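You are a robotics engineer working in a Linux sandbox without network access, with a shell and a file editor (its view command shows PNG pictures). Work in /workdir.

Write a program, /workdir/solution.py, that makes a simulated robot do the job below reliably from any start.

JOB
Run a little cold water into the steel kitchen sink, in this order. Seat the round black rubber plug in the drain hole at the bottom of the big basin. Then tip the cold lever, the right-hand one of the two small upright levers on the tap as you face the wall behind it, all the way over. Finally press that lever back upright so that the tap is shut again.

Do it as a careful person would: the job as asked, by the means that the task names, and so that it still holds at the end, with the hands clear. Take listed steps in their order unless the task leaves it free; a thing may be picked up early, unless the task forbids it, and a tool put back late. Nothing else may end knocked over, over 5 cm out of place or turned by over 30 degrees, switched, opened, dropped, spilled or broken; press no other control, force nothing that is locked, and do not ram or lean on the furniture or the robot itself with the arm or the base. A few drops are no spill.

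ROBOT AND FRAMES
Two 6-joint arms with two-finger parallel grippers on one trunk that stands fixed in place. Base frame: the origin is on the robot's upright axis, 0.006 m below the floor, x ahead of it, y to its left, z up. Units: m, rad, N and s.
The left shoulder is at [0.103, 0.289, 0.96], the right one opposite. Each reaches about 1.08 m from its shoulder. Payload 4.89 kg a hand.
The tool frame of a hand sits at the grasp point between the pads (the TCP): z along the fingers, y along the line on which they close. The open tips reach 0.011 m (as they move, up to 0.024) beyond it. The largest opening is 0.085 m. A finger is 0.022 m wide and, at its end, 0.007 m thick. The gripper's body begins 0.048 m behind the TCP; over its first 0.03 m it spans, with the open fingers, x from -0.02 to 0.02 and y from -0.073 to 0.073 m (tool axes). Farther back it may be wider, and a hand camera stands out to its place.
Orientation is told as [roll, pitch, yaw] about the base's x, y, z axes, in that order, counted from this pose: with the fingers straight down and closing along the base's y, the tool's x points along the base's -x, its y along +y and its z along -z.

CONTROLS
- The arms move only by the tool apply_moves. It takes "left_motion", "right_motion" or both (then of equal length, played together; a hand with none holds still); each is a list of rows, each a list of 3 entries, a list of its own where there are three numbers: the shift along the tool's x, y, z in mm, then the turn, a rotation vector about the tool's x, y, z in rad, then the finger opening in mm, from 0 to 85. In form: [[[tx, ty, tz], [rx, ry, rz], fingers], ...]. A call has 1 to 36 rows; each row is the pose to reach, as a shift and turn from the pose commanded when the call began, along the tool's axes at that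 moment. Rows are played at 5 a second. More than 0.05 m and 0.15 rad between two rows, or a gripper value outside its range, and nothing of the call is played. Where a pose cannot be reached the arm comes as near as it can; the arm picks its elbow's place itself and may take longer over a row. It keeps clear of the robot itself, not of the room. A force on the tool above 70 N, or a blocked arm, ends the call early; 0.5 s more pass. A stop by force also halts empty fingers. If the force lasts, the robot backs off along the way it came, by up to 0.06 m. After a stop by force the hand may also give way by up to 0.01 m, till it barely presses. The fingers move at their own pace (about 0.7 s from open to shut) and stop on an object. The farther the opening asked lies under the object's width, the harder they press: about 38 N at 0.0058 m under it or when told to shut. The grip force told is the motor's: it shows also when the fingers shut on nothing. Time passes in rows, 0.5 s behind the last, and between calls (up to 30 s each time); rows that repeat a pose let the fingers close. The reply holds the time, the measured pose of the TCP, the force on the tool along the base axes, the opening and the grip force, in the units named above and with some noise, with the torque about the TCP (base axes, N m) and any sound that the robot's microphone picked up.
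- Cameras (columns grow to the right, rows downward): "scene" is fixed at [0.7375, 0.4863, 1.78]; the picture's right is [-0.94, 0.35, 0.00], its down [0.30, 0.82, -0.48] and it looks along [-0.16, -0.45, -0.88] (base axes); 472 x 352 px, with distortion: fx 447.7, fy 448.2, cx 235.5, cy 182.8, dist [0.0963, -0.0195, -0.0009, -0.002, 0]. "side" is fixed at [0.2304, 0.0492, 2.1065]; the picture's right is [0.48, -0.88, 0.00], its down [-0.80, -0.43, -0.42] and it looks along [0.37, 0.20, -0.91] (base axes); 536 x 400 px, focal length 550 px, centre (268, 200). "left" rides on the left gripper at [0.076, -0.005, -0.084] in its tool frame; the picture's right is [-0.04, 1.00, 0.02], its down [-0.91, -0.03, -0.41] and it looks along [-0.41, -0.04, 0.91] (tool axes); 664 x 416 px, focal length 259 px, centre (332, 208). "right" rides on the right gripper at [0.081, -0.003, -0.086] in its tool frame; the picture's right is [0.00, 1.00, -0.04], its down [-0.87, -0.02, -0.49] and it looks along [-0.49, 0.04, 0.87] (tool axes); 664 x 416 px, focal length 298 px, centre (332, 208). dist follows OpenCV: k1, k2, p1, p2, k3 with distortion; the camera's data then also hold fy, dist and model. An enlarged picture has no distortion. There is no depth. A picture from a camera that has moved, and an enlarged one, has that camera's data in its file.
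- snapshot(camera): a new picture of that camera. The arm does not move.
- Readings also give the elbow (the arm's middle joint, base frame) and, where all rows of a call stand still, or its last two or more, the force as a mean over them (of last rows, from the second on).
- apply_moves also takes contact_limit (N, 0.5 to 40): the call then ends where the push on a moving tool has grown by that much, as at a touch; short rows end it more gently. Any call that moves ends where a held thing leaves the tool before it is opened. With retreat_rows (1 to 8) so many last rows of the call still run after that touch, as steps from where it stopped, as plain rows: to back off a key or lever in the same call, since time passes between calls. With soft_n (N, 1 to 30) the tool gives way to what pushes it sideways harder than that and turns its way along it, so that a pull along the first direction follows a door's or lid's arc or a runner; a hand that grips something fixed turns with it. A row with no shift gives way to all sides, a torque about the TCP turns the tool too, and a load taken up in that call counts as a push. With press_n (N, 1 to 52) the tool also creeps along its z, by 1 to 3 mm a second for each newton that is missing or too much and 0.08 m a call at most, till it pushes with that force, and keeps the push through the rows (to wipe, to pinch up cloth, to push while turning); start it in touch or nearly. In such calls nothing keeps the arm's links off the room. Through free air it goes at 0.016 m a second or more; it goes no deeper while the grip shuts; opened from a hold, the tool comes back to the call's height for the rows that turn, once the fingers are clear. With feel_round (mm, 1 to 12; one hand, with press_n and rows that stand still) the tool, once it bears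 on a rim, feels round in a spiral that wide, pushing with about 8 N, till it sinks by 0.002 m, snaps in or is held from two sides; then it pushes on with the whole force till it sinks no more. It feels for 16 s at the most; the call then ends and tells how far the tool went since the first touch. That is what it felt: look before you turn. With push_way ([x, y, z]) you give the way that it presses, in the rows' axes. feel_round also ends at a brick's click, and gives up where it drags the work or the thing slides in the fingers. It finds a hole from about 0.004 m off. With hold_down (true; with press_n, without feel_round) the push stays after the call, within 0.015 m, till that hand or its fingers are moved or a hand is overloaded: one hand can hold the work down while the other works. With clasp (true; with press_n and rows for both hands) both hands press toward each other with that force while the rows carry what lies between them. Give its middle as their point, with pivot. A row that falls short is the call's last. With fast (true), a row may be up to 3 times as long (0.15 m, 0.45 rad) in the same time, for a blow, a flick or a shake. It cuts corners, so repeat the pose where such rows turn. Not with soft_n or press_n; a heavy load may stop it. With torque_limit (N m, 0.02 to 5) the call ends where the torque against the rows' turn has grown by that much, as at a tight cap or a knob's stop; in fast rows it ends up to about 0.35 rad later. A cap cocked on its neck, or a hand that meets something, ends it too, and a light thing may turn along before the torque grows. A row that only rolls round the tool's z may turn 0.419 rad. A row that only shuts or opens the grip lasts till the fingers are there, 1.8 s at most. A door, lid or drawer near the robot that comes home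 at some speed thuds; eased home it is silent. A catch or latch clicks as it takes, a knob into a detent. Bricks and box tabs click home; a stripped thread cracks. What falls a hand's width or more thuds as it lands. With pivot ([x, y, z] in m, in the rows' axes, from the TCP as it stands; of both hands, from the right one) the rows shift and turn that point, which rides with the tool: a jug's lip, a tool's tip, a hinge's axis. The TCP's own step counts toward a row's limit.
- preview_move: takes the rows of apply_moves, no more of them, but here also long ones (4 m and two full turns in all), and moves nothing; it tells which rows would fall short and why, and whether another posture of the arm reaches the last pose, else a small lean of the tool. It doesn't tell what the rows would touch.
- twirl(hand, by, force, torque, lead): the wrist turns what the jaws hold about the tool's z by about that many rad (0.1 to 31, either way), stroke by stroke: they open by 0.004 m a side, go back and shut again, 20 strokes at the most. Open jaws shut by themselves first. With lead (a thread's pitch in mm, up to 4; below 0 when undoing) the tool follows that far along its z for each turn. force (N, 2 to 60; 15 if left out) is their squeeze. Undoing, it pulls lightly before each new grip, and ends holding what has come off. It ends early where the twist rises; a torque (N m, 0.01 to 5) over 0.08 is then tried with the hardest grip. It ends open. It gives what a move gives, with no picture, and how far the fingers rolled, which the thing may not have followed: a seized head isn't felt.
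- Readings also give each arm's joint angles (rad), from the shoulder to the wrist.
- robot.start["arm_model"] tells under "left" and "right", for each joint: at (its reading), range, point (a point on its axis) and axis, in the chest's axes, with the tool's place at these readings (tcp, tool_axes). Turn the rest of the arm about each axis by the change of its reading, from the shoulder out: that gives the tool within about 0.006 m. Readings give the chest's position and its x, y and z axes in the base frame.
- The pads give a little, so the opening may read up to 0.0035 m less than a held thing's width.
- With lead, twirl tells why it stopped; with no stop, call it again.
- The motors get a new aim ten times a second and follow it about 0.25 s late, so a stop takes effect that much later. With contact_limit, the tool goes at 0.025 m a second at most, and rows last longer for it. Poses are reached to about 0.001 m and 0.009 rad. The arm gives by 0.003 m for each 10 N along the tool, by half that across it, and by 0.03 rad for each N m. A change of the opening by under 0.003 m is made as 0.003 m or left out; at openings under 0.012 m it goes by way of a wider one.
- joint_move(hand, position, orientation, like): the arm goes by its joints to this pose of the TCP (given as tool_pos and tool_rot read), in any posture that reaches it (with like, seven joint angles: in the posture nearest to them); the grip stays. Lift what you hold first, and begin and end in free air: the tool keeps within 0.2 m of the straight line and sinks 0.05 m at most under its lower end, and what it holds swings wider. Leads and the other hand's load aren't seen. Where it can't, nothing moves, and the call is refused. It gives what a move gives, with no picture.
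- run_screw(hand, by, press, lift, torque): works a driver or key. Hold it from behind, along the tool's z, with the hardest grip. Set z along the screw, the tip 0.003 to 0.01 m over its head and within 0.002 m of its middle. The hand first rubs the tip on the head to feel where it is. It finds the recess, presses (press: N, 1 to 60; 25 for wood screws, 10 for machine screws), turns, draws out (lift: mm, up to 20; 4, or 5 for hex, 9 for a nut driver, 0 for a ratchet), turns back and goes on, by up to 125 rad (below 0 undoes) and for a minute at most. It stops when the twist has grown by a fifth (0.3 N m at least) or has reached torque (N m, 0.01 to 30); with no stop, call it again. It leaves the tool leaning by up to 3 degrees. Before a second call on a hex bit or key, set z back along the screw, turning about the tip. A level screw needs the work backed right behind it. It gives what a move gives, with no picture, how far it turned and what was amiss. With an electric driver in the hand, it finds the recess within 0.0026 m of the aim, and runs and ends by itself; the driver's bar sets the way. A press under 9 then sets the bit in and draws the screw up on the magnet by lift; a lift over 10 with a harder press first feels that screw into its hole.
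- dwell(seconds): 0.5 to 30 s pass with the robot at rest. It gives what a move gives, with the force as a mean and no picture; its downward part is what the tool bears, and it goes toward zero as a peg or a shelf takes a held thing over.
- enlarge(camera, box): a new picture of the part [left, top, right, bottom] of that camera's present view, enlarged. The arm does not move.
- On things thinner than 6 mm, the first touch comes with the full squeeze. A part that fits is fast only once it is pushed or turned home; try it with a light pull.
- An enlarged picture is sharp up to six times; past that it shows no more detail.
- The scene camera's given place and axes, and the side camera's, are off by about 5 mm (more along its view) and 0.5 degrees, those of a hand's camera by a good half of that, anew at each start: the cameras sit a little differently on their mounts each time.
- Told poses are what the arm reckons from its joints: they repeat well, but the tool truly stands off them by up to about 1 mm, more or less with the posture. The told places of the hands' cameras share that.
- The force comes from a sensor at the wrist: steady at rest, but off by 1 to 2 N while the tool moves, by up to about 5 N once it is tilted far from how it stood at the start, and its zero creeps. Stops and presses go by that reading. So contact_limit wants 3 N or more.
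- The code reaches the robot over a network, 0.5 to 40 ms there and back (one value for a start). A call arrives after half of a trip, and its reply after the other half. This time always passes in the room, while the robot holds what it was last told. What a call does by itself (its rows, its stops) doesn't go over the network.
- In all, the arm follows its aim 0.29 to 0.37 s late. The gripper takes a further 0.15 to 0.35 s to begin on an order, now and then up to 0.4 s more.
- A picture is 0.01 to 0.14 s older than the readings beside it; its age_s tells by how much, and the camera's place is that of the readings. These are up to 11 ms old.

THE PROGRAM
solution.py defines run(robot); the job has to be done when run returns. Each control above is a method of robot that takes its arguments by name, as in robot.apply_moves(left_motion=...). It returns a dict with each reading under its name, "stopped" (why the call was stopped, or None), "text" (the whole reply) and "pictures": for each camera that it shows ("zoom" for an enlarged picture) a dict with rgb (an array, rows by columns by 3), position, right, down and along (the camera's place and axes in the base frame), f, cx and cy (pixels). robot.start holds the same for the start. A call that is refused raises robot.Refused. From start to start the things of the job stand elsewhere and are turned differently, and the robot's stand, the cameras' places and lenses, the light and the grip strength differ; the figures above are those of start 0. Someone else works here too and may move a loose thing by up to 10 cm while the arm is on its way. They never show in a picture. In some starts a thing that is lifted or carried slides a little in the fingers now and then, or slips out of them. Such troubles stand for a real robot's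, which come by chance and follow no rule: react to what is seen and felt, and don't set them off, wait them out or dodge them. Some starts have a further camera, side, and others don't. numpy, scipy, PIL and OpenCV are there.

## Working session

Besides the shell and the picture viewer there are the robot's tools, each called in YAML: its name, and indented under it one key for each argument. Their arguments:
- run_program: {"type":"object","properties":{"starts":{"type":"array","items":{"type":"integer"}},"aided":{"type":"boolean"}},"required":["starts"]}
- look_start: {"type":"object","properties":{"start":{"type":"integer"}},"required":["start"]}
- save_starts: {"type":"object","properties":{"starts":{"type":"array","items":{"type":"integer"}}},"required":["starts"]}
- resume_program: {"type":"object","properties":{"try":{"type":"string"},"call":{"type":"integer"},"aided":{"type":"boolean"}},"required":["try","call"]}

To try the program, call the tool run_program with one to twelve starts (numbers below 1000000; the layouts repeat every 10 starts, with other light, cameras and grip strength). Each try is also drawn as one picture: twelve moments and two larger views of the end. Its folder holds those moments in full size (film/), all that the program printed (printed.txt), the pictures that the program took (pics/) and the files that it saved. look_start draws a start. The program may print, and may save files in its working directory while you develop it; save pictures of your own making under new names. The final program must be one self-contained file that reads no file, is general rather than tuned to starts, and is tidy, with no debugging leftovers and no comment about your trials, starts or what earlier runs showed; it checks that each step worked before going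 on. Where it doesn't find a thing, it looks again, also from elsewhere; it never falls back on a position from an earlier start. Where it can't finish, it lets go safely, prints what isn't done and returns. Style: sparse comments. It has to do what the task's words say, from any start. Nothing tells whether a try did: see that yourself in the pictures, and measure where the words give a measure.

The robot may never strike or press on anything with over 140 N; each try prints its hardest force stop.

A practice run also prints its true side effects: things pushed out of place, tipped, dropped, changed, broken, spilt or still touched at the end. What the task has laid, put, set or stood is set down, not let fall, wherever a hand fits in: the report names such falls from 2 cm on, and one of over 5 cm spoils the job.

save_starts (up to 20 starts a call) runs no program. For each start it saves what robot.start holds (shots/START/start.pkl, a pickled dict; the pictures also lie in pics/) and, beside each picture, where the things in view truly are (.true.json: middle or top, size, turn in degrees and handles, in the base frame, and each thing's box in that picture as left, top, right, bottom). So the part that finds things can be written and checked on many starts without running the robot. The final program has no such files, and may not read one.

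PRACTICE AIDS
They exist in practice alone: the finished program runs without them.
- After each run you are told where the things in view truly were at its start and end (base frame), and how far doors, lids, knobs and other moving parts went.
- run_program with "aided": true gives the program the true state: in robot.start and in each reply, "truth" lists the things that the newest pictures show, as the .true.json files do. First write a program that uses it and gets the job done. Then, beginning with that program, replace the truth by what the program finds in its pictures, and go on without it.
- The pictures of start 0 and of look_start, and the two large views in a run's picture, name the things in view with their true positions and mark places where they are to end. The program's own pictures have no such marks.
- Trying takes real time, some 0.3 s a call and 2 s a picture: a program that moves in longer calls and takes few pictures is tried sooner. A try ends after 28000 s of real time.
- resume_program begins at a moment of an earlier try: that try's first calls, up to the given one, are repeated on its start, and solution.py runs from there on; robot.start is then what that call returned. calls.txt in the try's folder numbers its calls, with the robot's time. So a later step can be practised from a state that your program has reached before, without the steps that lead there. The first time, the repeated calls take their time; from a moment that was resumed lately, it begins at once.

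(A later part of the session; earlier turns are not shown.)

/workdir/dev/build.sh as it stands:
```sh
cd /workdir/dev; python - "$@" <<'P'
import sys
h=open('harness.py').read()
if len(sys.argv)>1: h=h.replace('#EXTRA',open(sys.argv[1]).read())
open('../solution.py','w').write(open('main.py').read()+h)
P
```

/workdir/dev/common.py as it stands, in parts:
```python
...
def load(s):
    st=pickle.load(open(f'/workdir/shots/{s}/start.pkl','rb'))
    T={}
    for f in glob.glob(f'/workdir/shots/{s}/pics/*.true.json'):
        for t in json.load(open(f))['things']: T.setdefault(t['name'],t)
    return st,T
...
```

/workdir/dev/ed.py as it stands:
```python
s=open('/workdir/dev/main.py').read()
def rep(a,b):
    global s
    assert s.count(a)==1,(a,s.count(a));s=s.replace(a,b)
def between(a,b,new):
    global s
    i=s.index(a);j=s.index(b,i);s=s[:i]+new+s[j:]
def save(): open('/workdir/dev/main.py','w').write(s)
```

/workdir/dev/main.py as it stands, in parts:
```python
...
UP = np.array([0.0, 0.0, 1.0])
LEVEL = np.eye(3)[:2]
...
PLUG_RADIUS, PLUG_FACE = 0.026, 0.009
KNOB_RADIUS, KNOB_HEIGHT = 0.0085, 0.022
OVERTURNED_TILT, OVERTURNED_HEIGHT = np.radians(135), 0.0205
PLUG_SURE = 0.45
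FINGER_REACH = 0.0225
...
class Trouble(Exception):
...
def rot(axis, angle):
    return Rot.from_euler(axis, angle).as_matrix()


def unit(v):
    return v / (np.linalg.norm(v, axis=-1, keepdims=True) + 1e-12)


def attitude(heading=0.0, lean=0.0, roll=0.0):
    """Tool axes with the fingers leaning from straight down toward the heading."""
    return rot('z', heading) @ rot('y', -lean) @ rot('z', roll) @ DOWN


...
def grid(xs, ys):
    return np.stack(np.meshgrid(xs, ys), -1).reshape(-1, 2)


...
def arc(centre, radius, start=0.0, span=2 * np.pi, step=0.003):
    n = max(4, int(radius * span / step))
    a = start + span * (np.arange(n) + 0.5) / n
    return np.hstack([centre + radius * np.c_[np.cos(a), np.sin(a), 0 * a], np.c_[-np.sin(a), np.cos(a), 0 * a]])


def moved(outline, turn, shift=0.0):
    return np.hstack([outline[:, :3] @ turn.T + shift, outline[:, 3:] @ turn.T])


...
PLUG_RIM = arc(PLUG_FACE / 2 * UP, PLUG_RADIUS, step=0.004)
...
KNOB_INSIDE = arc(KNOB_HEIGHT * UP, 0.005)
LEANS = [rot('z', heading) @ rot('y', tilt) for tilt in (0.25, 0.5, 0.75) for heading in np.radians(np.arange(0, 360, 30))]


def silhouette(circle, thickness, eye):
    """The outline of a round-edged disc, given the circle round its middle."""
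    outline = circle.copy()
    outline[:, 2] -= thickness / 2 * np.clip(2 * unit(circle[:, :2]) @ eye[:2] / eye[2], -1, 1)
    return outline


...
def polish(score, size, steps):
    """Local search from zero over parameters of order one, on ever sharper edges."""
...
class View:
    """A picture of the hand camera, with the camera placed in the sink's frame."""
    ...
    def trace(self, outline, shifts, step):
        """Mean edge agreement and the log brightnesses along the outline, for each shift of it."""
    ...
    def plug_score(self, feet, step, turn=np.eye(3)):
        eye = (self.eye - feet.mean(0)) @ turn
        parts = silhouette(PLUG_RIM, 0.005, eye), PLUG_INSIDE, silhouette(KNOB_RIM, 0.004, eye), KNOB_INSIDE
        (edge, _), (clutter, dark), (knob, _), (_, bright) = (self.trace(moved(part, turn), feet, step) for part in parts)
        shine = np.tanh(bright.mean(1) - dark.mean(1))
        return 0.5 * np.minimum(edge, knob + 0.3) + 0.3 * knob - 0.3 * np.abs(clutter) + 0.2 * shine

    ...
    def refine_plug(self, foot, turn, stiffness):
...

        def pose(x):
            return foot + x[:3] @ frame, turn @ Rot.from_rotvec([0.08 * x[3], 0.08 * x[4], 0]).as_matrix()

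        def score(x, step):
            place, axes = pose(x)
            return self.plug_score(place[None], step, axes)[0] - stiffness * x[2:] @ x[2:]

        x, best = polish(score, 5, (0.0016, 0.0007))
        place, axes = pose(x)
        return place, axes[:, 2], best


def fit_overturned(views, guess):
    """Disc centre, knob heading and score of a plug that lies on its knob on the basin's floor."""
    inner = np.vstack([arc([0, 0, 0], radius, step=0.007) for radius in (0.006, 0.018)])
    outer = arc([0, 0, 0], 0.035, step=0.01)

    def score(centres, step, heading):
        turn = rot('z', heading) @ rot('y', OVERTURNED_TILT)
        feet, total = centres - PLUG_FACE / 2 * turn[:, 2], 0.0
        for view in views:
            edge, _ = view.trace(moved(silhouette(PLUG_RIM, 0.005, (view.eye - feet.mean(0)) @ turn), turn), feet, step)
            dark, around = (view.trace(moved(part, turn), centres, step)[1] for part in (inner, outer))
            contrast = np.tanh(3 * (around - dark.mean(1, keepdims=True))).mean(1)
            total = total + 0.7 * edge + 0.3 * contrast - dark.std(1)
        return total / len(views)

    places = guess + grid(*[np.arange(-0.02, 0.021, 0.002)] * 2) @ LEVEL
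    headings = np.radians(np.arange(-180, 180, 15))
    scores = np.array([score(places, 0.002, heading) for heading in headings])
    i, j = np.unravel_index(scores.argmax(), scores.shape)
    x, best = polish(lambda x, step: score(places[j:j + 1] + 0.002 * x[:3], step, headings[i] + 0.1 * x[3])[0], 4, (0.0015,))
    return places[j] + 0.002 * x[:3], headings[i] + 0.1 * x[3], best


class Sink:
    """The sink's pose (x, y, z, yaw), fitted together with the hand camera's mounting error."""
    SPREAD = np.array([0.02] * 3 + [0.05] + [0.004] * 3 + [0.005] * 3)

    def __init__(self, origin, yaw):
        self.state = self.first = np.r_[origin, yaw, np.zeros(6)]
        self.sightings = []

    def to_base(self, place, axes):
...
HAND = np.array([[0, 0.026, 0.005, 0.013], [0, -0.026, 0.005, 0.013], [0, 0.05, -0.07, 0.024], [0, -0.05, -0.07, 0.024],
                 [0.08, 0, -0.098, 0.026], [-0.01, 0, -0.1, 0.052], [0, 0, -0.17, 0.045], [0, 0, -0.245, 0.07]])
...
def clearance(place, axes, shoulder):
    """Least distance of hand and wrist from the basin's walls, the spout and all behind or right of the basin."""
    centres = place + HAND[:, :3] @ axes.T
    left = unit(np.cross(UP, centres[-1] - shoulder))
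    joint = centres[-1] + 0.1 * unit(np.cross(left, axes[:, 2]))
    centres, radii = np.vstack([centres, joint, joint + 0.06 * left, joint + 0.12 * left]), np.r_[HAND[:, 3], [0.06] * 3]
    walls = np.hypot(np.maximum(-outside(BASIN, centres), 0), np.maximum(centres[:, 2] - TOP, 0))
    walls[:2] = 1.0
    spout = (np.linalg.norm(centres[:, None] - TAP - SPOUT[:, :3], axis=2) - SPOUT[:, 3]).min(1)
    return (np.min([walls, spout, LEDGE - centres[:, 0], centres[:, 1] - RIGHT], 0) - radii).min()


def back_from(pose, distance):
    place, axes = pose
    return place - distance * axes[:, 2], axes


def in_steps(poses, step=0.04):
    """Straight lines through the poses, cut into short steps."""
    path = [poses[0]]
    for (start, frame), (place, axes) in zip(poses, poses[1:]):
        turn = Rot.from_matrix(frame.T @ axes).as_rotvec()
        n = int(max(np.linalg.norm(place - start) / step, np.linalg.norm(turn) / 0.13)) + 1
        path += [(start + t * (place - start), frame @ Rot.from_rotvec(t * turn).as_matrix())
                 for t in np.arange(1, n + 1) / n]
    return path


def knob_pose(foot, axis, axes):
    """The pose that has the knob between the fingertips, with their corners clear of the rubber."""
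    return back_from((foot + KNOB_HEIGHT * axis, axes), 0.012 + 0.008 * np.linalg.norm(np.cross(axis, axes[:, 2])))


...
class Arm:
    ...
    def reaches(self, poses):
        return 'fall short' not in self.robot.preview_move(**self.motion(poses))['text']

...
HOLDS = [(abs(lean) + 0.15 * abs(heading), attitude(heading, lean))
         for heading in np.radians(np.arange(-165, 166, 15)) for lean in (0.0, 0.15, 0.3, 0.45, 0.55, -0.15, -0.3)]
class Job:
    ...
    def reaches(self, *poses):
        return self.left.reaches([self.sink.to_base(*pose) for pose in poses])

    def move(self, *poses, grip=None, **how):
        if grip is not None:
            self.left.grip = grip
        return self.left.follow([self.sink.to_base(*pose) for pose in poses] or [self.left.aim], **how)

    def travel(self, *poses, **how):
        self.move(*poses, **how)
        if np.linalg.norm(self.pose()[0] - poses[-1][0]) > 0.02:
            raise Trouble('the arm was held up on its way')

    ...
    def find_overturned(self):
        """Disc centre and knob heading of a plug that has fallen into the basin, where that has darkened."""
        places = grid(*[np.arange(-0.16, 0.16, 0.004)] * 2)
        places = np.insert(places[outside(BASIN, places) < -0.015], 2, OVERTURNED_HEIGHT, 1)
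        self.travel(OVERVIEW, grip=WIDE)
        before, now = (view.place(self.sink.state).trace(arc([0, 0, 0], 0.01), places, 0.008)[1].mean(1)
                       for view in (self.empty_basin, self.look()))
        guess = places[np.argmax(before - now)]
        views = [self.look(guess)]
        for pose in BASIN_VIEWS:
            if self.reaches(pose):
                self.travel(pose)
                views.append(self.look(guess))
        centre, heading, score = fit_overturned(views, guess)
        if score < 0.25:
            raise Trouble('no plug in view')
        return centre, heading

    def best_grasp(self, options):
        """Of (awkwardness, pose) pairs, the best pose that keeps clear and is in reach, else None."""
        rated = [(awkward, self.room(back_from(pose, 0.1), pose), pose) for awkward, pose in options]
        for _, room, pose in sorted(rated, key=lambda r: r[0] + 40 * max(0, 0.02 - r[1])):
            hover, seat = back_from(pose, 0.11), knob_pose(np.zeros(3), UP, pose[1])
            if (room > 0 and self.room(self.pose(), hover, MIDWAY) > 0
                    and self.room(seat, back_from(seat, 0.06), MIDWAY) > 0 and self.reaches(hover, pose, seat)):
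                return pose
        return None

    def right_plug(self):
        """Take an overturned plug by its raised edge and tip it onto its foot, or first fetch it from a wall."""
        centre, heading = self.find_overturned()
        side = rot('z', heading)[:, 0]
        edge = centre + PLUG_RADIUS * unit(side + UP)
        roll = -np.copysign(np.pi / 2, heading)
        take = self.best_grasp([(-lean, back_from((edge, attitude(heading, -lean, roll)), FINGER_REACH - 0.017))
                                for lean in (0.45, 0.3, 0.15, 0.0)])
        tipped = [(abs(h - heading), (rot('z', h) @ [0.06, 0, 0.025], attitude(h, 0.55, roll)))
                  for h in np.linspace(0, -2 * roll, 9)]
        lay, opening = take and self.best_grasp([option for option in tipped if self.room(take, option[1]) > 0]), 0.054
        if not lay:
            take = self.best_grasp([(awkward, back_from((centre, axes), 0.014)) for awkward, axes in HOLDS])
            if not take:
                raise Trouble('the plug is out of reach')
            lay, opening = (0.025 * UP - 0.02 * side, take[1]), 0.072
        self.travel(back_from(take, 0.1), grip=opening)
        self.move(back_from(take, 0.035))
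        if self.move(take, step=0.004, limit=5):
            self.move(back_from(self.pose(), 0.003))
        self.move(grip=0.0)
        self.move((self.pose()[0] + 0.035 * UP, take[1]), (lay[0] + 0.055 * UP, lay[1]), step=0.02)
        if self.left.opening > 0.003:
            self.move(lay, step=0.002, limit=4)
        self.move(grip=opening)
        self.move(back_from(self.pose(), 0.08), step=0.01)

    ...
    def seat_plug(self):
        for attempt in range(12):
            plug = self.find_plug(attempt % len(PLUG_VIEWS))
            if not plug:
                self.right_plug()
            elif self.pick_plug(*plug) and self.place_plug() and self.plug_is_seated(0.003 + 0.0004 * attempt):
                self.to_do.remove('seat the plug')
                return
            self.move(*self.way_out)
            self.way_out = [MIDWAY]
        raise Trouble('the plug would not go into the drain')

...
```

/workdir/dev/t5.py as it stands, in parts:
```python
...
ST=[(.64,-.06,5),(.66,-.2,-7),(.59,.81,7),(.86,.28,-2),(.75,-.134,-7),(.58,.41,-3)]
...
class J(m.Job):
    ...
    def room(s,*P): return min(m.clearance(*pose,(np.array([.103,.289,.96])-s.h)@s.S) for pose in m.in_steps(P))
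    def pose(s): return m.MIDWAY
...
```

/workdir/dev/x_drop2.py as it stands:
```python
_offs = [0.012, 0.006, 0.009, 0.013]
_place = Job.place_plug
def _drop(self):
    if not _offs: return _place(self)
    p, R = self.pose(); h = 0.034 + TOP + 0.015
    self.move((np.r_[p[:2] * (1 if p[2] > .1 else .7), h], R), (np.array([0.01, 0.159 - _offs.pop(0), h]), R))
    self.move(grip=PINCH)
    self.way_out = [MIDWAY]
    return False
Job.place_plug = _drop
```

View /workdir/runs/020_start89/film/10_316s.png

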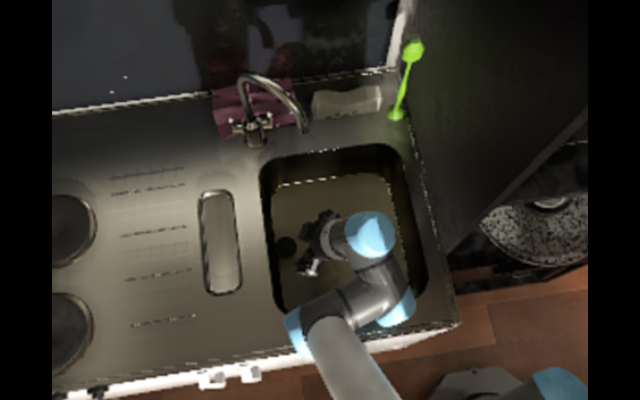

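```bash
cd /workdir/dev && python - <<'P'
from ed import *
rep("""    centres, radii = np.vstack([centres, joint, joint + 0.06 * left, joint + 0.12 * left]), np.r_[HAND[:, 3], [0.06] * 3]
""","""    centres = np.vstack([centres, joint, joint + 0.06 * left, joint + 0.13 * left])
    radii = np.r_[HAND[:, 3], 0.063, 0.063, 0.085]
""")
rep('"""Least distance of hand and wrist from','"""Least distance of hand and forearm from')
between("def fit_overturned(","class Sink",'''def fit_overturned(views, guess):
    """Disc centre, axis and score of a plug that lies on its knob on the basin's floor."""
    inner = np.vstack([arc([0, 0, 0], radius, step=0.007) for radius in (0.006, 0.018)])
    outer = arc([0, 0, 0], 0.035, step=0.01)

    def score(centres, step, turn):
        feet, total = centres - PLUG_FACE / 2 * turn[:, 2], 0.0
        for view in views:
            edge, _ = view.trace(moved(silhouette(PLUG_RIM, 0.005, (view.eye - feet.mean(0)) @ turn), turn), feet, step)
            dark, around = (view.trace(moved(part, turn), centres, step)[1] for part in (inner, outer))
            contrast = np.tanh(3 * (around - dark.mean(1, keepdims=True))).mean(1)
            total = total + 0.7 * edge + 0.3 * contrast - dark.std(1)
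        return total / len(views)

    places = guess + grid(*[np.arange(-0.02, 0.021, 0.002)] * 2) @ LEVEL
    scores = np.array([score(places, 0.002, turn) for turn in OVERTURNS])
    i, j = np.unravel_index(scores.argmax(), scores.shape)
    x, best = polish(lambda x, step: score(places[j:j + 1] + 0.002 * x[:3], step, nudged(OVERTURNS[i], x[3:]))[0],
                     5, (0.002, 0.0012))
    return places[j] + 0.002 * x[:3], nudged(OVERTURNS[i], x[3:])[:, 2], best


''')
between("LEANS = [","def silhouette",'''HEADINGS = np.radians(np.arange(-180, 180, 30))
LEANS = [rot('z', heading) @ rot('y', tilt) for tilt in (0.25, 0.5, 0.75) for heading in HEADINGS]
OVERTURNS = [rot('z', heading) @ rot('y', tilt) for tilt in (2.36, 2.85) for heading in HEADINGS]


def nudged(turn, by):
    return turn @ Rot.from_rotvec(0.08 * np.r_[by, 0]).as_matrix()


''')
between("        def pose(x):","def fit_overturned",'''        def score(x, step):
            return self.plug_score((foot + x[:3] @ frame)[None], step, nudged(turn, x[3:]))[0] - stiffness * x[2:] @ x[2:]

        x, best = polish(score, 5, (0.0016, 0.0007))
        return foot + x[:3] @ frame, nudged(turn, x[3:])[:, 2], best


''')
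rep("OVERTURNED_TILT, OVERTURNED_HEIGHT = np.radians(135), 0.0205","OVERTURNED_HEIGHT = 0.021")
rep('"""Disc centre and knob heading of a plug that has fallen','"""Disc centre and axis of a plug that has fallen')
rep("centre, heading, score = fit_overturned","centre, axis, score = fit_overturned")
rep("        return centre, heading\n","        return centre, axis\n")
between("    def right_plug(self):","        self.travel(back_from(take, 0.1), grip=opening)",'''    def plan_by_edge(self, centre, axis):
        """Pinch the raised edge of an overturned plug and lay it down leaning toward its foot."""
        heading = np.arctan2(axis[1], axis[0])
        edge = centre + PLUG_RADIUS * unit(UP - axis[2] * axis)
        roll = -np.copysign(np.pi / 2, heading)
        take = self.best_grasp([(-lean, back_from((edge, attitude(heading, -lean, roll)), FINGER_REACH - 0.017))
                                for lean in (0.45, 0.3, 0.15, 0.0) if axis[2] > -0.87])
        lays = [(abs(h - heading), (rot('z', h) @ [0.06, 0, 0.025], attitude(h, 0.55, roll)))
                for h in np.linspace(0, -2 * roll, 9)]
        lay = take and self.best_grasp([option for option in lays if self.room(take, option[1]) > 0])
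        return lay and (take, lay, 0.054)

    def plan_by_width(self, centre, axis):
        """Take an overturned plug across its disc and lay it down in the open, with its knob turned upward a little."""
        take = self.best_grasp([(awkward, back_from((centre, axes), 0.014)) for awkward, axes in HOLDS])
        if not take:
            return None
        spot = 0.025 * UP - 0.03 * axis * [1, 1, 0]
        lays = [take[1] @ rot('y', angle) for angle in (-0.6, -0.45, 0, 0.45, 0.6)]
        lay = self.best_grasp([(-10 * (axes @ take[1].T @ axis)[2], (spot + 0.1 * axes[:, 2] * [1, 1, 0], axes))
                               for axes in lays])
        return lay and (take, lay, 0.072)

    def right_plug(self):
        plug = self.find_overturned()
        plan = self.plan_by_edge(*plug) or self.plan_by_width(*plug)
        if not plan:
            raise Trouble('the plug is out of reach')
        take, lay, opening = plan
''')
save()
P
cat > d9.py <<'P'
from d2 import *
np.set_printoptions(suppress=True,precision=1,linewidth=190)
for d in sorted(glob.glob('../runs/01[78]*')+glob.glob('../runs/02*')):
    K=pickle.load(open(d+'/keep.pkl','rb'))
    for i,k in enumerate(K):
        if k['tag']=='find_overturned' and k['pic']['f']<330:
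            G=[x for x in K[i+1:i+4] if x['tag']=='find_overturned'];t=G[-1]['T']['sink plug'];st=k['state'];B=rot('z',-st[3])
            knob=B@(np.array(t['handles'][0])-st[:3]);c=B@(np.array(t['centre'])-st[:3]);ax=unit(knob-c);c=c-.0085*ax
            V=[View(x['pic'],x['axes'],st) for x in G];v=V[0]
            ray=v.axes@np.r_[(np.array([332,208])-v.centre)/v.f,1];g=v.eye+ray*(.021-v.eye[2])/ray[2]
            p,a,s=fit_overturned(V,g)
            print(d[8:],i,t['tilt'],round(np.degrees(np.arccos(a[2]))),'axis err',round(np.degrees(np.arccos(a@ax))),1000*(p-c),round(s,2))
P
python d9.py
cat > t9.py <<'P'
from t5 import *
import multiprocessing as mp
def one(st):
    j=J(st);out=[str(st)]
    for u in(.13,.07,0,-.07,-.12):
        o=[]
        for v in(.12,.06,0,-.06,-.12):
            p=np.array([u,v,.021]);t=''
            t+='U' if j.best_grasp([(a,m.knob_pose(p*[1,1,0],m.UP,R)) for a,R in m.HOLDS]) else '-'
            for ax in ([0,0,-1],[.7,0,-.7],[0,.7,-.7],[-.7,0,-.7],[0,-.7,-.7]):
                ax=m.unit(np.array(ax,float))
                if j.plan_by_edge(p,ax): t+='e';continue
                w=j.plan_by_width(p,ax)
                t+='-' if not w else 'w' if np.allclose(w[0][1],w[1][1]) else 'W'
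            o.append(t)
        out.append('   '+' '.join(o))
    return '\n'.join(out)
with mp.Pool(2) as pool: print('\n'.join(pool.map(one,[ST[0],ST[1],ST[4],ST[5]])))
P
time python t9.py
```

```text
017_start44 29 135 134 axis err 2 [ 0.7 -0.7  1.1] 0.82
017_start44 48 135 135 axis err 5 [-0.1 -0.2  0.6] 0.74
017_start44 67 135 134 axis err 5 [ 1.  -0.1  1.3] 0.72
017_start44 86 135 134 axis err 3 [ 0.6 -0.2  0.9] 0.77
017_start44 105 135 136 axis err 6 [ 2.  -0.7 -1.3] 0.73
018_start36 38 180 163 axis err 17 [-2.6 -0.2 -1.2] 0.73
018_start36 53 180 169 axis err 11 [ 0.3 -0.2 -1.7] 0.7
018_start36 68 180 169 axis err 11 [-0.3 -0.1 -0.2] 0.66
018_start36 83 135 136 axis err 1 [ 2.6 -2.9 -9.3] 0.66
018_start36 106 42 130 axis err 174 [-5.1 -2.3  2.5] 0.17
018_start51 41 135 134 axis err 2 [-0.1  0.6 -1.1] 0.76
018_start51 68 135 134 axis err 6 [-0.3 -0.2 -1.8] 0.78
018_start51 87 135 135 axis err 3 [ 0.8  0.5 -1.5] 0.67
018_start65 41 162 157 axis err 8 [ 0.5 -0.4  4. ] 0.68
018_start65 60 135 136 axis err 4 [ 0.4 -0.3  3.7] 0.67
020_start78 26 135 133 axis err 2 [-1.6  2.1  5.2] 0.76
020_start82 25 135 133 axis err 3 [ 1.8 -0.7 -2.5] 0.66
020_start82 52 135 138 axis err 4 [ 1.6 -1.2 -4.3] 0.75
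020_start82 71 135 132 axis err 8 [ 1.3  0.9 -2. ] 0.67
020_start89 25 135 133 axis err 10 [-0.6  0.8  1.9] 0.67
020_start89 52 162 170 axis err 11 [-0.6 -1.   0.8] 0.76
020_start89 71 162 162 axis err 8 [-0.6  0.2  0.6] 0.7
020_start89 90 135 132 axis err 4 [-2.2 -0.6  0.8] 0.66
020_start89 117 5 162 axis err 157 [  -7.2  -19.5 -148.4] 0.45
020_start89 136 5 164 axis err 161 [  -7.2  -18.9 -145.5] 0.44
020_start89 155 180 168 axis err 12 [-1.6  0.1  1.1] 0.67
(0.64, -0.06, 5)
   UWwwWW UWwweW UWwWeW UWwWWW ------
   UWwwWW Uwwwew Uwweew Uwwwww UWWeWw
   UWwwWW Uwweew Uweeew Uweeww UWWeWw
   UWwwWW UWWeew Uweeew Uweeww UWWeWw
   ------ UWWWww UWeWww UWeWww UWWWWw
(0.66, -0.2, -7)
   UWwwWW UWwweW UWwWeW ------ ------
   UWwwWW Uwwwew Uwweew Uwweww UWW--W
   UWwwWW Uwweew Uweeew Uwweww UWWeww
   UWWWWW UWWeew Uweeew Uweeww UWWeww
   ------ UWWWww UWeWww UWeWww UWWWWw
(0.75, -0.134, -7)
   UWwwWW Uwwwww ------ ------ ------
   UWwwWW Uwwwww Uwwwww U--w-- ------
   UWwwWW Uwwwwe Uwwwwe Uwwwww Uwwwww
   UWWWWW UWWWwe Uwwwwe Uwwwwe Uwwwww
   ------ UWWWWw UWWWWw UWWWWw UWWWWw
(0.58, 0.41, -3)
   ------ UWWWeW UWWWeW UWWWWW UWWWWW
   UWWwWW Uwwwee Uwweee Uweewe UWweWw
   UWWwWe Uwweee Uweeee Uweewe UWWeWw
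   UWWwwe Uwweee UWeeee UWeeWe UWWeWw
   UWWwwW UWWwwW UWewwW UWewwW UWWWWw
real	1m9.138s
user	2m5.752s
sys	0m0.056s
```

```bash
cd /workdir/dev && grep -h "right_plug.*stopped" ../runs/01[78]*/log.txt ../runs/02*/log.txt | cut -c1-100 | awk '{$1="";print}' | sort -k5 | head -30; python - <<'P'
from ed import *
between("        roll = -np.copysign(np.pi / 2, heading)","    def plan_by_width",'''        for roll in np.copysign(np.pi / 2, heading) * np.array([-1, 1]):
            take = self.best_grasp([(-lean, back_from((edge, attitude(heading, -lean, roll)), FINGER_REACH - 0.017))
                                    for lean in (0.45, 0.3, 0.15, 0.0) if axis[2] > -0.87])
            lay = self.best_lay(take, [(-np.cos(h - heading), (rot('z', h) @ [out, 0, 0.04], attitude(h, 0.55, roll)))
                                       for h in HEADINGS for out in (0.05, 0.09)])
            if lay:
                return take, lay, 0.054
        return None

''')
between("        if not take:\n            return None\n        spot","    def right_plug",'''        if not take:
            return None
        lays = [rot('z', yaw) @ take[1] @ rot('y', tip) for yaw in (0.5, -0.5, 0) for tip in (-0.6, -0.45, 0, 0.45, 0.6)]
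        lay = self.best_lay(take, [(-10 * (axes @ take[1].T @ axis)[2], (np.r_[0.1 * axes[:2, 2], 0.03], axes))
                                   for axes in lays])
        return lay and (take, lay, 0.072)

''')
rep('''    def plan_by_edge(''','''    def best_lay(self, take, options):
        return take and self.best_grasp([option for option in options if self.room(lifted(take), lifted(option[1])) > 0])

    def plan_by_edge(''')
rep('''def in_steps(''','''def lifted(pose):
    return pose[0] + 0.04 * UP, pose[1]


def in_steps(''')
rep("self.move((self.pose()[0] + 0.035 * UP, take[1]), (lay[0] + 0.055 * UP, lay[1]), step=0.02)","self.move(lifted(take), lifted(lay), step=0.02)")
save()
P
time python t9.py
```

```text
 right_plug l [ 0.0014 -0.0079 0.0804] F [0.1, 0.0, -0.2] 0.0 stopped in row 3 (left hand):
 right_plug l [ 0.0112 -0.016 0.0777] F [0.6, 0.1, -1.7] 0.0 stopped in row 4 (left hand):
 right_plug l [ 0.0015 -0.0197 0.0345] F [0.1, 0.2, 1.5] 0.0455 stopped in row 26 (left hand
 right_plug l [ 0.0226 -0.0559 0.0555] F [-0.6, 0.0, 0.8] 0.0072 stopped in row 13 (left han
 right_plug l [ 0.0088 -0.0578 0.0588] F [0.5, 0.7, 1.8] 0.0073 stopped in row 3 (left hand)
 right_plug l [0.0015 0.0203 0.0307] F [-0.2, 0.3, 0.4] 0.0473 stopped in row 28 (left hand):
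 right_plug l [-0.0172 -0.01 0.0356] F [0.6, 0.0, 0.6] 0.0512 stopped in row 25 (left hand)
 right_plug l [-0.0194 -0.0056 0.0364] F [0.5, 0.1, 0.9] 0.0517 stopped in row 25 (left hand
 right_plug l [-0.0061 -0.0187 0.0364] F [1.1, 0.0, 0.2] 0.0511 stopped in row 24 (left hand
 right_plug l [-0.0232 -0.0564 0.0473] F [2.3, -0.2, 2.2] 0.0077 stopped in row 18 (left han
 right_plug l [-0.0236 -0.0556 0.0484] F [2.0, -0.4, 1.4] 0.0068 stopped in row 17 (left hand
 right_plug l [-0.0585 0.0153 0.0491] F [-1.2, 0.5, 0.9] 0.0066 stopped in row 16 (left han
 right_plug l [-0.0013 0.1148 0.0505] F [1.2, 0.0, -0.8] 0.0724 stopped in row 9 (left hand
 right_plug l [-0.0041 0.0596 0.0506] F [0.3, 1.5, 1.5] 0.0068 stopped in row 16 (left hand
 right_plug l [-0.0241 -0.0548 0.0512] F [1.5, -0.4, 1.6] 0.0068 stopped in row 16 (left hand
 right_plug l [-0.0092 -0.0599 0.0531] F [0.4, 0.1, -0.1] 0.0073 stopped in row 3 (left hand)
 right_plug l [-0.003 0.0597 0.0536] F [0.6, 0.3, -0.1] 0.0073 stopped in row 14 (left han
 right_plug l [-0.0032 0.0608 0.0577] F [0.1, 1.8, 1.2] 0.0068 stopped in row 12 (left hand)
 right_plug l [-0.0237 -0.0562 0.0605] F [-0.6, -0.1, 0.0] 0.0068 stopped in row 11 (left han
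 right_plug l [-0.0045 0.0059 0.074 ] F [0.0, 0.0, 0.2] 0.0 stopped in row 5 (left hand): t
 right_plug l [-0.0026 0.0503 0.0758] F [0.0, 0.3, -0.1] 0.0 stopped in row 9 (left hand):
(0.64, -0.06, 5)
   UWwwWW UWWWeW UWWWeW UWWWeW ------
   UWwwWW UWWWee UWWWee UWWWeW UWWeWW
   UWwwWe UWeeee UWeeee UWeeee UWWeWW
   UWWWWe UWeeee UWeeee UWeeee UWWeWW
   ------ UWeWWW UWeWWW UWeWWW UWWWww
(0.66, -0.2, -7)
   UWwwWW UWWWeW UWWWeW ------ ------
   UWwwWW UWWWeW UWWeeW UWWeeW UWWWWW
   UWwwWW UWeeee UWeeee UWWeeW UWWeWW
   UWWWWW UWeeee UWeeee UWeeee UWWeWW
   ------ UWeWWW UWeWWW UWeWWW UWWWww
(0.75, -0.134, -7)
   UWwwWW UWWWWW ----e- ------ ------
   UWwwWW UWWWWW UWWeeW UWWeeW ------
   UWwwWW UWeWWe UWeeee UWWeeW UWWeWW
   UWWWWW UWeWWe UWeeee UWWeee UWWeWW
   ------ UWeWWW UWeWWW UWWWWW UWWWww
(0.58, 0.41, -3)
   ------ UWWWWW UWWWeW UWWWeW UWWWWW
   UWWWWW UWWWWe UWWWee UWWeee UWwWWw
   UWWWWe UWeeWe UWeeee UWWeee UWWWWW
   UWWWWe UWeeWe UWeeee UWWeee UWWWWW
   UWWWWW UWeWWW UWeWWW UWWWWW UWWWWW
real	1m8.620s
user	2m13.200s
sys	0m0.060s
```

```bash
cd /workdir/dev && python - <<'P'
from ed import *
rep("def best_grasp(self, options):","def best_grasp(self, options, after=()):")
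rep("and self.reaches(hover, pose, seat)):","and self.reaches(*after, hover, pose, seat)):")
rep("""        return take and self.best_grasp([option for option in options if self.room(lifted(take), lifted(option[1])) > 0])
""","""        return take and self.best_grasp([(awkward, lay) for awkward, lay in options
                                         if self.room(lifted(take), lifted(lay)) > 0], [take])
""")
save()
P
sed -i 's/range(12)/range(15)/' main.py; sh build.sh x_drop2.py
```

```text
(no output)
```

run_program:
  starts: [89,46,84,97,88]
  aided: true

```text
start 89: the program crashed; ended at 86 s after 101 calls; force stops 0; side effects: sink plug tipped; sink plug was dropped, not set down; picture: runs/021_start89/film.png
truly, at the start (base frame, m): sink plug middle [0.52, 0.681, 0.902], turned -81.0 degrees; kitchen plug hole top [0.585, 0.414, 0.755], turned -93.0 degrees; cold tap lever middle [0.82, 0.524, 0.965], turned to 0.0 degrees (shut 0.0, open 75.0); microwave door middle [0.562, -0.059, 1.308], turned to 0.0 degrees (shut 0.0, open 96.0); back plate knob middle [0.362, 0.948, 0.867], turned to 0.0 degrees (shut 0.0, open 210.0)
truly, at the end (base frame, m): sink plug middle [0.593, 0.374, 0.768], turned 76.0 degrees; kitchen plug hole top [0.585, 0.414, 0.755], turned -93.0 degrees; cold tap lever middle [0.82, 0.524, 0.965], turned to 0.0 degrees (shut 0.0, open 75.0); microwave door middle [0.562, -0.059, 1.308], turned to 0.0 degrees (shut 0.0, open 96.0); dish brush middle [0.823, 0.235, 1.036], turned -97.0 degrees; sponge middle [0.852, 0.345, 0.932]; kitchen tap spout middle [0.779, 0.515, 1.135], turned to 0.0 degrees (shut -35.0, open 20.0); hot tap lever middle [0.823, 0.589, 0.965], turned to 0.0 degrees (shut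 0.0, open 75.0); dish cloth middle [0.896, 0.544, 0.918], its own corners [[0.827, 0.632, 0.911], [0.834, 0.457, 0.908], [0.943, 0.454, 0.926], [0.949, 0.634, 0.926]], 55% lying open
truly, parts that move: cold tap lever turns from 0 (shut) to 75 (open) degrees: 0 at the start, 0 to 0 on the way, 0 at the end; microwave door turns from 0 (shut) to 96 (open) degrees: 0 at the start, 0 to 0 on the way, 0 at the end; back plate knob turns from 0 (shut) to 210 (open) degrees: 0 at the start, 0 to 0 on the way, 0 at the end; kitchen tap spout turns from -35 (shut) to 20 (open) degrees: 0 at the start, 0 to 0 on the way, 0 at the end; hot tap lever turns from 0 (shut) to 75 (open) degrees: 0 at the start, 0 to 0 on the way, 0 at the end; sink cupboard door turns from 0 (shut) to 105 (open) degrees: 0 at the start, 0 to 0 on the way, 0 at the end; front plate knob turns from 0 (shut) to 210 (open) degrees: 0 at the start, 0 to 0 on the way, 0 at the end
Traceback (most recent call last):
  File "solution.py", line 828, in run
    try: _run(_Rec(robot))
         ~~~~^^^^^^^^^^^^^
  File "solution.py", line 749, in run
    job.seat_plug()
    ~~~~~~~~~~~~~^^
  File "solution.py", line 688, in seat_plug
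    self.right_plug()
    ~~~~~~~~~~~~~~~^^
  File "solution.py", line 615, in right_plug
    plug = self.find_overturned()
  File "solution.py", line 572, in find_overturned
    centre, axis, score = fit_overturned(views, guess)
                          ~~~~~~~~~~~~~~^^^^^^^^^^^^^^
  File "solution.py", line 814, in fit_overturned
    _log('OVER', len(_KEEP) - 1, g, r[0], round(np.degrees(r[1])), round(r[2], 2), *e); return r
                                          ~~~~~^^^^^^^^^^^^^^^^^^
TypeError: type numpy.ndarray doesn't define __round__ method

start 46: the program crashed; ended at 73 s after 85 calls; force stops 0; side effects: sink plug tipped; sink plug was dropped, not set down; picture: runs/021_start46/film.png
truly, at the start (base frame, m): sink plug middle [0.604, 1.076, 0.904], turned 167.0 degrees; kitchen plug hole top [0.588, 0.812, 0.756], turned -83.0 degrees; cold tap lever middle [0.801, 0.958, 0.967], turned to 0.0 degrees (shut 0.0, open 75.0); microwave timer knob middle [0.643, 0.132, 1.275], turned to 0.0 degrees (shut 0.0, open 300.0); microwave power knob middle [0.643, 0.132, 1.35], turned to 180.0 degrees (shut 0.0, open 180.0); microwave door middle [0.642, 0.342, 1.309], turned to 0.0 degrees (shut 0.0, open 96.0)
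truly, at the end (base frame, m): sink plug middle [0.641, 0.803, 0.77], turned -65.0 degrees; kitchen plug hole top [0.588, 0.812, 0.756], turned -83.0 degrees; cold tap lever middle [0.801, 0.958, 0.967], turned to 0.0 degrees (shut 0.0, open 75.0); microwave timer knob middle [0.643, 0.132, 1.275], turned to 0.0 degrees (shut 0.0, open 300.0); microwave power knob middle [0.643, 0.132, 1.35], turned to 180.0 degrees (shut 0.0, open 180.0); sponge middle [0.862, 0.787, 0.934]; kitchen tap spout middle [0.763, 0.944, 1.136], turned to 0.0 degrees (shut -35.0, open 20.0); hot tap lever middle [0.794, 1.023, 0.967], turned to 0.0 degrees (shut 0.0, open 75.0); dish brush middle [0.922, 0.711, 1.038], turned -95.0 degrees; dish cloth middle [0.873, 0.991, 0.92], its own corners [[0.791, 1.066, 0.912], [0.826, 0.895, 0.91], [0.934, 0.909, 0.927], [0.911, 1.088, 0.928]], 55% lying open; microwave door middle [0.642, 0.342, 1.309], turned to 0.0 degrees (shut 0.0, open 96.0)
truly, parts that move: cold tap lever turns from 0 (shut) to 75 (open) degrees: 0 at the start, 0 to 0 on the way, 0 at the end; microwave timer knob turns from 0 (shut) to 300 (open) degrees: 0 at the start, 0 to 0 on the way, 0 at the end; microwave power knob turns from 0 (shut) to 180 (open) degrees: 180 at the start, 180 to 180 on the way, 180 at the end; microwave door turns from 0 (shut) to 96 (open) degrees: 0 at the start, 0 to 0 on the way, 0 at the end; kitchen tap spout turns from -35 (shut) to 20 (open) degrees: 0 at the start, 0 to 0 on the way, 0 at the end; hot tap lever turns from 0 (shut) to 75 (open) degrees: 0 at the start, 0 to 0 on the way, 0 at the end; sink cupboard door turns from 0 (shut) to 105 (open) degrees: 0 at the start, 0 to 0 on the way, 0 at the end
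Traceback (most recent call last):
  File "solution.py", line 828, in run
    try: _run(_Rec(robot))
         ~~~~^^^^^^^^^^^^^
  File "solution.py", line 749, in run
    job.seat_plug()
    ~~~~~~~~~~~~~^^
  File "solution.py", line 688, in seat_plug
    self.right_plug()
    ~~~~~~~~~~~~~~~^^
  File "solution.py", line 615, in right_plug
    plug = self.find_overturned()
  File "solution.py", line 572, in find_overturned
    centre, axis, score = fit_overturned(views, guess)
                          ~~~~~~~~~~~~~~^^^^^^^^^^^^^^
  File "solution.py", line 814, in fit_overturned
    _log('OVER', len(_KEEP) - 1, g, r[0], round(np.degrees(r[1])), round(r[2], 2), *e); return r
                                          ~~~~~^^^^^^^^^^^^^^^^^^
TypeError: type numpy.ndarray doesn't define __round__ method

start 84: the program crashed; ended at 86 s after 101 calls; force stops 0; side effects: sink plug tipped; sink plug was dropped, not set down; picture: runs/021_start84/film.png
truly, at the start (base frame, m): sink plug middle [0.826, 0.739, 0.896], turned 54.0 degrees; kitchen plug hole top [0.743, 0.485, 0.748], turned -94.0 degrees; cold tap lever middle [0.981, 0.588, 0.958], turned to 0.0 degrees (shut 0.0, open 75.0); microwave door middle [0.707, 0.013, 1.301], turned to 0.0 degrees (shut 0.0, open 96.0); microwave timer knob middle [0.668, -0.193, 1.267], turned to 0.0 degrees (shut 0.0, open 300.0); microwave power knob middle [0.668, -0.193, 1.342], turned to 180.0 degrees (shut 0.0, open 180.0)
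truly, at the end (base frame, m): sink plug middle [0.742, 0.432, 0.762], turned -3.0 degrees; kitchen plug hole top [0.743, 0.485, 0.748], turned -94.0 degrees; cold tap lever middle [0.981, 0.588, 0.958], turned to 0.0 degrees (shut 0.0, open 75.0); dish brush middle [0.944, 0.308, 1.03], turned -133.0 degrees; sponge middle [1.008, 0.408, 0.926]; microwave door middle [0.707, 0.013, 1.301], turned to 0.0 degrees (shut 0.0, open 96.0); kitchen tap spout middle [0.94, 0.581, 1.128], turned to 0.0 degrees (shut -35.0, open 20.0); microwave timer knob middle [0.668, -0.193, 1.267], turned to 0.0 degrees (shut 0.0, open 300.0); microwave power knob middle [0.668, -0.193, 1.342], turned to 180.0 degrees (shut 0.0, open 180.0); hot tap lever middle [0.985, 0.653, 0.958], turned to 0.0 degrees (shut 0.0, open 75.0); dish cloth middle [1.057, 0.606, 0.912], its own corners [[0.991, 0.695, 0.904], [0.993, 0.521, 0.902], [1.102, 0.515, 0.919], [1.113, 0.695, 0.92]], 55% lying open
truly, parts that move: cold tap lever turns from 0 (shut) to 75 (open) degrees: 0 at the start, 0 to 0 on the way, 0 at the end; microwave door turns from 0 (shut) to 96 (open) degrees: 0 at the start, 0 to 0 on the way, 0 at the end; microwave timer knob turns from 0 (shut) to 300 (open) degrees: 0 at the start, 0 to 0 on the way, 0 at the end; microwave power knob turns from 0 (shut) to 180 (open) degrees: 180 at the start, 180 to 180 on the way, 180 at the end; kitchen tap spout turns from -35 (shut) to 20 (open) degrees: 0 at the start, 0 to 0 on the way, 0 at the end; hot tap lever turns from 0 (shut) to 75 (open) degrees: 0 at the start, 0 to 0 on the way, 0 at the end; sink cupboard door turns from 0 (shut) to 105 (open) degrees: 0 at the start, 0 to 0 on the way, 0 at the end
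Traceback (most recent call last):
  File "solution.py", line 828, in run
    try: _run(_Rec(robot))
         ~~~~^^^^^^^^^^^^^
  File "solution.py", line 749, in run
    job.seat_plug()
    ~~~~~~~~~~~~~^^
  File "solution.py", line 688, in seat_plug
    self.right_plug()
    ~~~~~~~~~~~~~~~^^
  File "solution.py", line 615, in right_plug
    plug = self.find_overturned()
  File "solution.py", line 572, in find_overturned
    centre, axis, score = fit_overturned(views, guess)
                          ~~~~~~~~~~~~~~^^^^^^^^^^^^^^
  File "solution.py", line 814, in fit_overturned
    _log('OVER', len(_KEEP) - 1, g, r[0], round(np.degrees(r[1])), round(r[2], 2), *e); return r
                                          ~~~~~^^^^^^^^^^^^^^^^^^
TypeError: type numpy.ndarray doesn't define __round__ method

start 97: the program crashed; ended at 56 s after 69 calls; force stops 0; side effects: sink plug tipped; sink plug was dropped, not set down; picture: runs/021_start97/film.png
truly, at the start (base frame, m): sink plug middle [0.702, 0.148, 0.896], turned -83.0 degrees; kitchen plug hole top [0.642, -0.112, 0.749], turned -92.0 degrees; cold tap lever middle [0.876, -0.001, 0.959], turned to 0.0 degrees (shut 0.0, open 75.0); back plate knob middle [0.416, 0.421, 0.861], turned to 0.0 degrees (shut 0.0, open 210.0); kitchen tap spout middle [0.836, -0.01, 1.129], turned to 0.0 degrees (shut -35.0, open 20.0); front plate knob middle [0.419, 0.5, 0.862], turned to 0.0 degrees (shut 0.0, open 210.0); dish brush middle [0.885, -0.285, 1.03], turned -86.0 degrees; hot tap lever middle [0.879, 0.064, 0.959], turned to 0.0 degrees (shut 0.0, open 75.0)
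truly, at the end (base frame, m): sink plug middle [0.651, -0.14, 0.763], turned 75.0 degrees; kitchen plug hole top [0.642, -0.112, 0.749], turned -92.0 degrees; cold tap lever middle [0.876, -0.001, 0.959], turned to 0.0 degrees (shut 0.0, open 75.0); dish brush middle [0.885, -0.285, 1.03], turned -86.0 degrees; sponge middle [0.909, -0.18, 0.926]; kitchen tap spout middle [0.836, -0.01, 1.129], turned to 0.0 degrees (shut -35.0, open 20.0); hot tap lever middle [0.879, 0.064, 0.959], turned to 0.0 degrees (shut 0.0, open 75.0); dish cloth middle [0.952, 0.02, 0.912], its own corners [[0.883, 0.107, 0.905], [0.891, -0.067, 0.902], [1.0, -0.07, 0.92], [1.005, 0.11, 0.921]], 55% lying open
truly, parts that move: cold tap lever turns from 0 (shut) to 75 (open) degrees: 0 at the start, 0 to 0 on the way, 0 at the end; back plate knob turns from 0 (shut) to 210 (open) degrees: 0 at the start, 0 to 0 on the way, 0 at the end; kitchen tap spout turns from -35 (shut) to 20 (open) degrees: 0 at the start, 0 to 0 on the way, 0 at the end; front plate knob turns from 0 (shut) to 210 (open) degrees: 0 at the start, 0 to 0 on the way, 0 at the end; hot tap lever turns from 0 (shut) to 75 (open) degrees: 0 at the start, 0 to 0 on the way, 0 at the end; sink cupboard door turns from 0 (shut) to 105 (open) degrees: 0 at the start, 0 to 0 on the way, 0 at the end
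Traceback (most recent call last):
  File "solution.py", line 828, in run
    try: _run(_Rec(robot))
         ~~~~^^^^^^^^^^^^^
  File "solution.py", line 749, in run
    job.seat_plug()
    ~~~~~~~~~~~~~^^
  File "solution.py", line 688, in seat_plug
    self.right_plug()
    ~~~~~~~~~~~~~~~^^
  File "solution.py", line 615, in right_plug
    plug = self.find_overturned()
  File "solution.py", line 572, in find_overturned
    centre, axis, score = fit_overturned(views, guess)
                          ~~~~~~~~~~~~~~^^^^^^^^^^^^^^
  File "solution.py", line 814, in fit_overturned
    _log('OVER', len(_KEEP) - 1, g, r[0], round(np.degrees(r[1])), round(r[2], 2), *e); return r
                                          ~~~~~^^^^^^^^^^^^^^^^^^
TypeError: type numpy.ndarray doesn't define __round__ method

start 88: the program crashed; ended at 69 s after 85 calls; force stops 0; side effects: sink plug tipped; sink plug was dropped, not set down; picture: runs/021_start88/film.png
truly, at the start (base frame, m): sink plug middle [0.685, 0.123, 0.901], turned -73.0 degrees; kitchen plug hole top [0.651, -0.122, 0.753], turned -97.0 degrees; cold tap lever middle [0.893, -0.03, 0.964], turned to 0.0 degrees (shut 0.0, open 75.0); back plate knob middle [0.469, 0.428, 0.866], turned to 0.0 degrees (shut 0.0, open 210.0); microwave door middle [0.591, -0.591, 1.306], turned to 0.0 degrees (shut 0.0, open 96.0); front plate knob middle [0.479, 0.506, 0.867], turned to 0.0 degrees (shut 0.0, open 210.0); kitchen tap spout middle [0.852, -0.035, 1.133], turned to 0.0 degrees (shut -35.0, open 20.0); dish brush middle [0.92, -0.317, 1.035], turned -98.0 degrees
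truly, at the end (base frame, m): sink plug middle [0.66, -0.165, 0.767], turned 59.0 degrees; kitchen plug hole top [0.651, -0.122, 0.753], turned -97.0 degrees; cold tap lever middle [0.893, -0.03, 0.964], turned to 0.0 degrees (shut 0.0, open 75.0); sponge middle [0.911, -0.211, 0.931]; kitchen tap spout middle [0.852, -0.035, 1.133], turned to 0.0 degrees (shut -35.0, open 20.0); microwave door middle [0.591, -0.591, 1.306], turned to 0.0 degrees (shut 0.0, open 96.0); dish brush middle [0.92, -0.317, 1.035], turned -98.0 degrees; hot tap lever middle [0.901, 0.034, 0.964], turned to 0.0 degrees (shut 0.0, open 75.0); dish cloth middle [0.97, -0.016, 0.917], its own corners [[0.909, 0.077, 0.909], [0.903, -0.098, 0.907], [1.011, -0.109, 0.924], [1.03, 0.07, 0.925]], 55% lying open
truly, parts that move: cold tap lever turns from 0 (shut) to 75 (open) degrees: 0 at the start, 0 to 0 on the way, 0 at the end; back plate knob turns from 0 (shut) to 210 (open) degrees: 0 at the start, 0 to 0 on the way, 0 at the end; microwave door turns from 0 (shut) to 96 (open) degrees: 0 at the start, 0 to 0 on the way, 0 at the end; front plate knob turns from 0 (shut) to 210 (open) degrees: 0 at the start, 0 to 0 on the way, 0 at the end; kitchen tap spout turns from -35 (shut) to 20 (open) degrees: 0 at the start, 0 to 0 on the way, 0 at the end; hot tap lever turns from 0 (shut) to 75 (open) degrees: 0 at the start, 0 to 0 on the way, 0 at the end; sink cupboard door turns from 0 (shut) to 105 (open) degrees: 0 at the start, 0 to 0 on the way, 0 at the end
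Traceback (most recent call last):
  File "solution.py", line 828, in run
    try: _run(_Rec(robot))
         ~~~~^^^^^^^^^^^^^
  File "solution.py", line 749, in run
    job.seat_plug()
    ~~~~~~~~~~~~~^^
  File "solution.py", line 688, in seat_plug
    self.right_plug()
    ~~~~~~~~~~~~~~~^^
  File "solution.py", line 615, in right_plug
    plug = self.find_overturned()
  File "solution.py", line 572, in find_overturned
    centre, axis, score = fit_overturned(views, guess)
                          ~~~~~~~~~~~~~~^^^^^^^^^^^^^^
  File "solution.py", line 814, in fit_overturned
    _log('OVER', len(_KEEP) - 1, g, r[0], round(np.degrees(r[1])), round(r[2], 2), *e); return r
                                          ~~~~~^^^^^^^^^^^^^^^^^^
TypeError: type numpy.ndarray doesn't define __round__ method
```

```bash
cd /workdir/dev && sed -i 's/round(np.degrees(r\[1\])), round(r\[2\], 2), \*e); return r/r[1].round(2), round(r[2], 2), *e); return r/' harness.py && sh build.sh x_drop2.py && grep -n "'OVER'" ../solution.py
```

```text
814:    _log('OVER', len(_KEEP) - 1, g, r[0], r[1].round(2), round(r[2], 2), *e); return r
```

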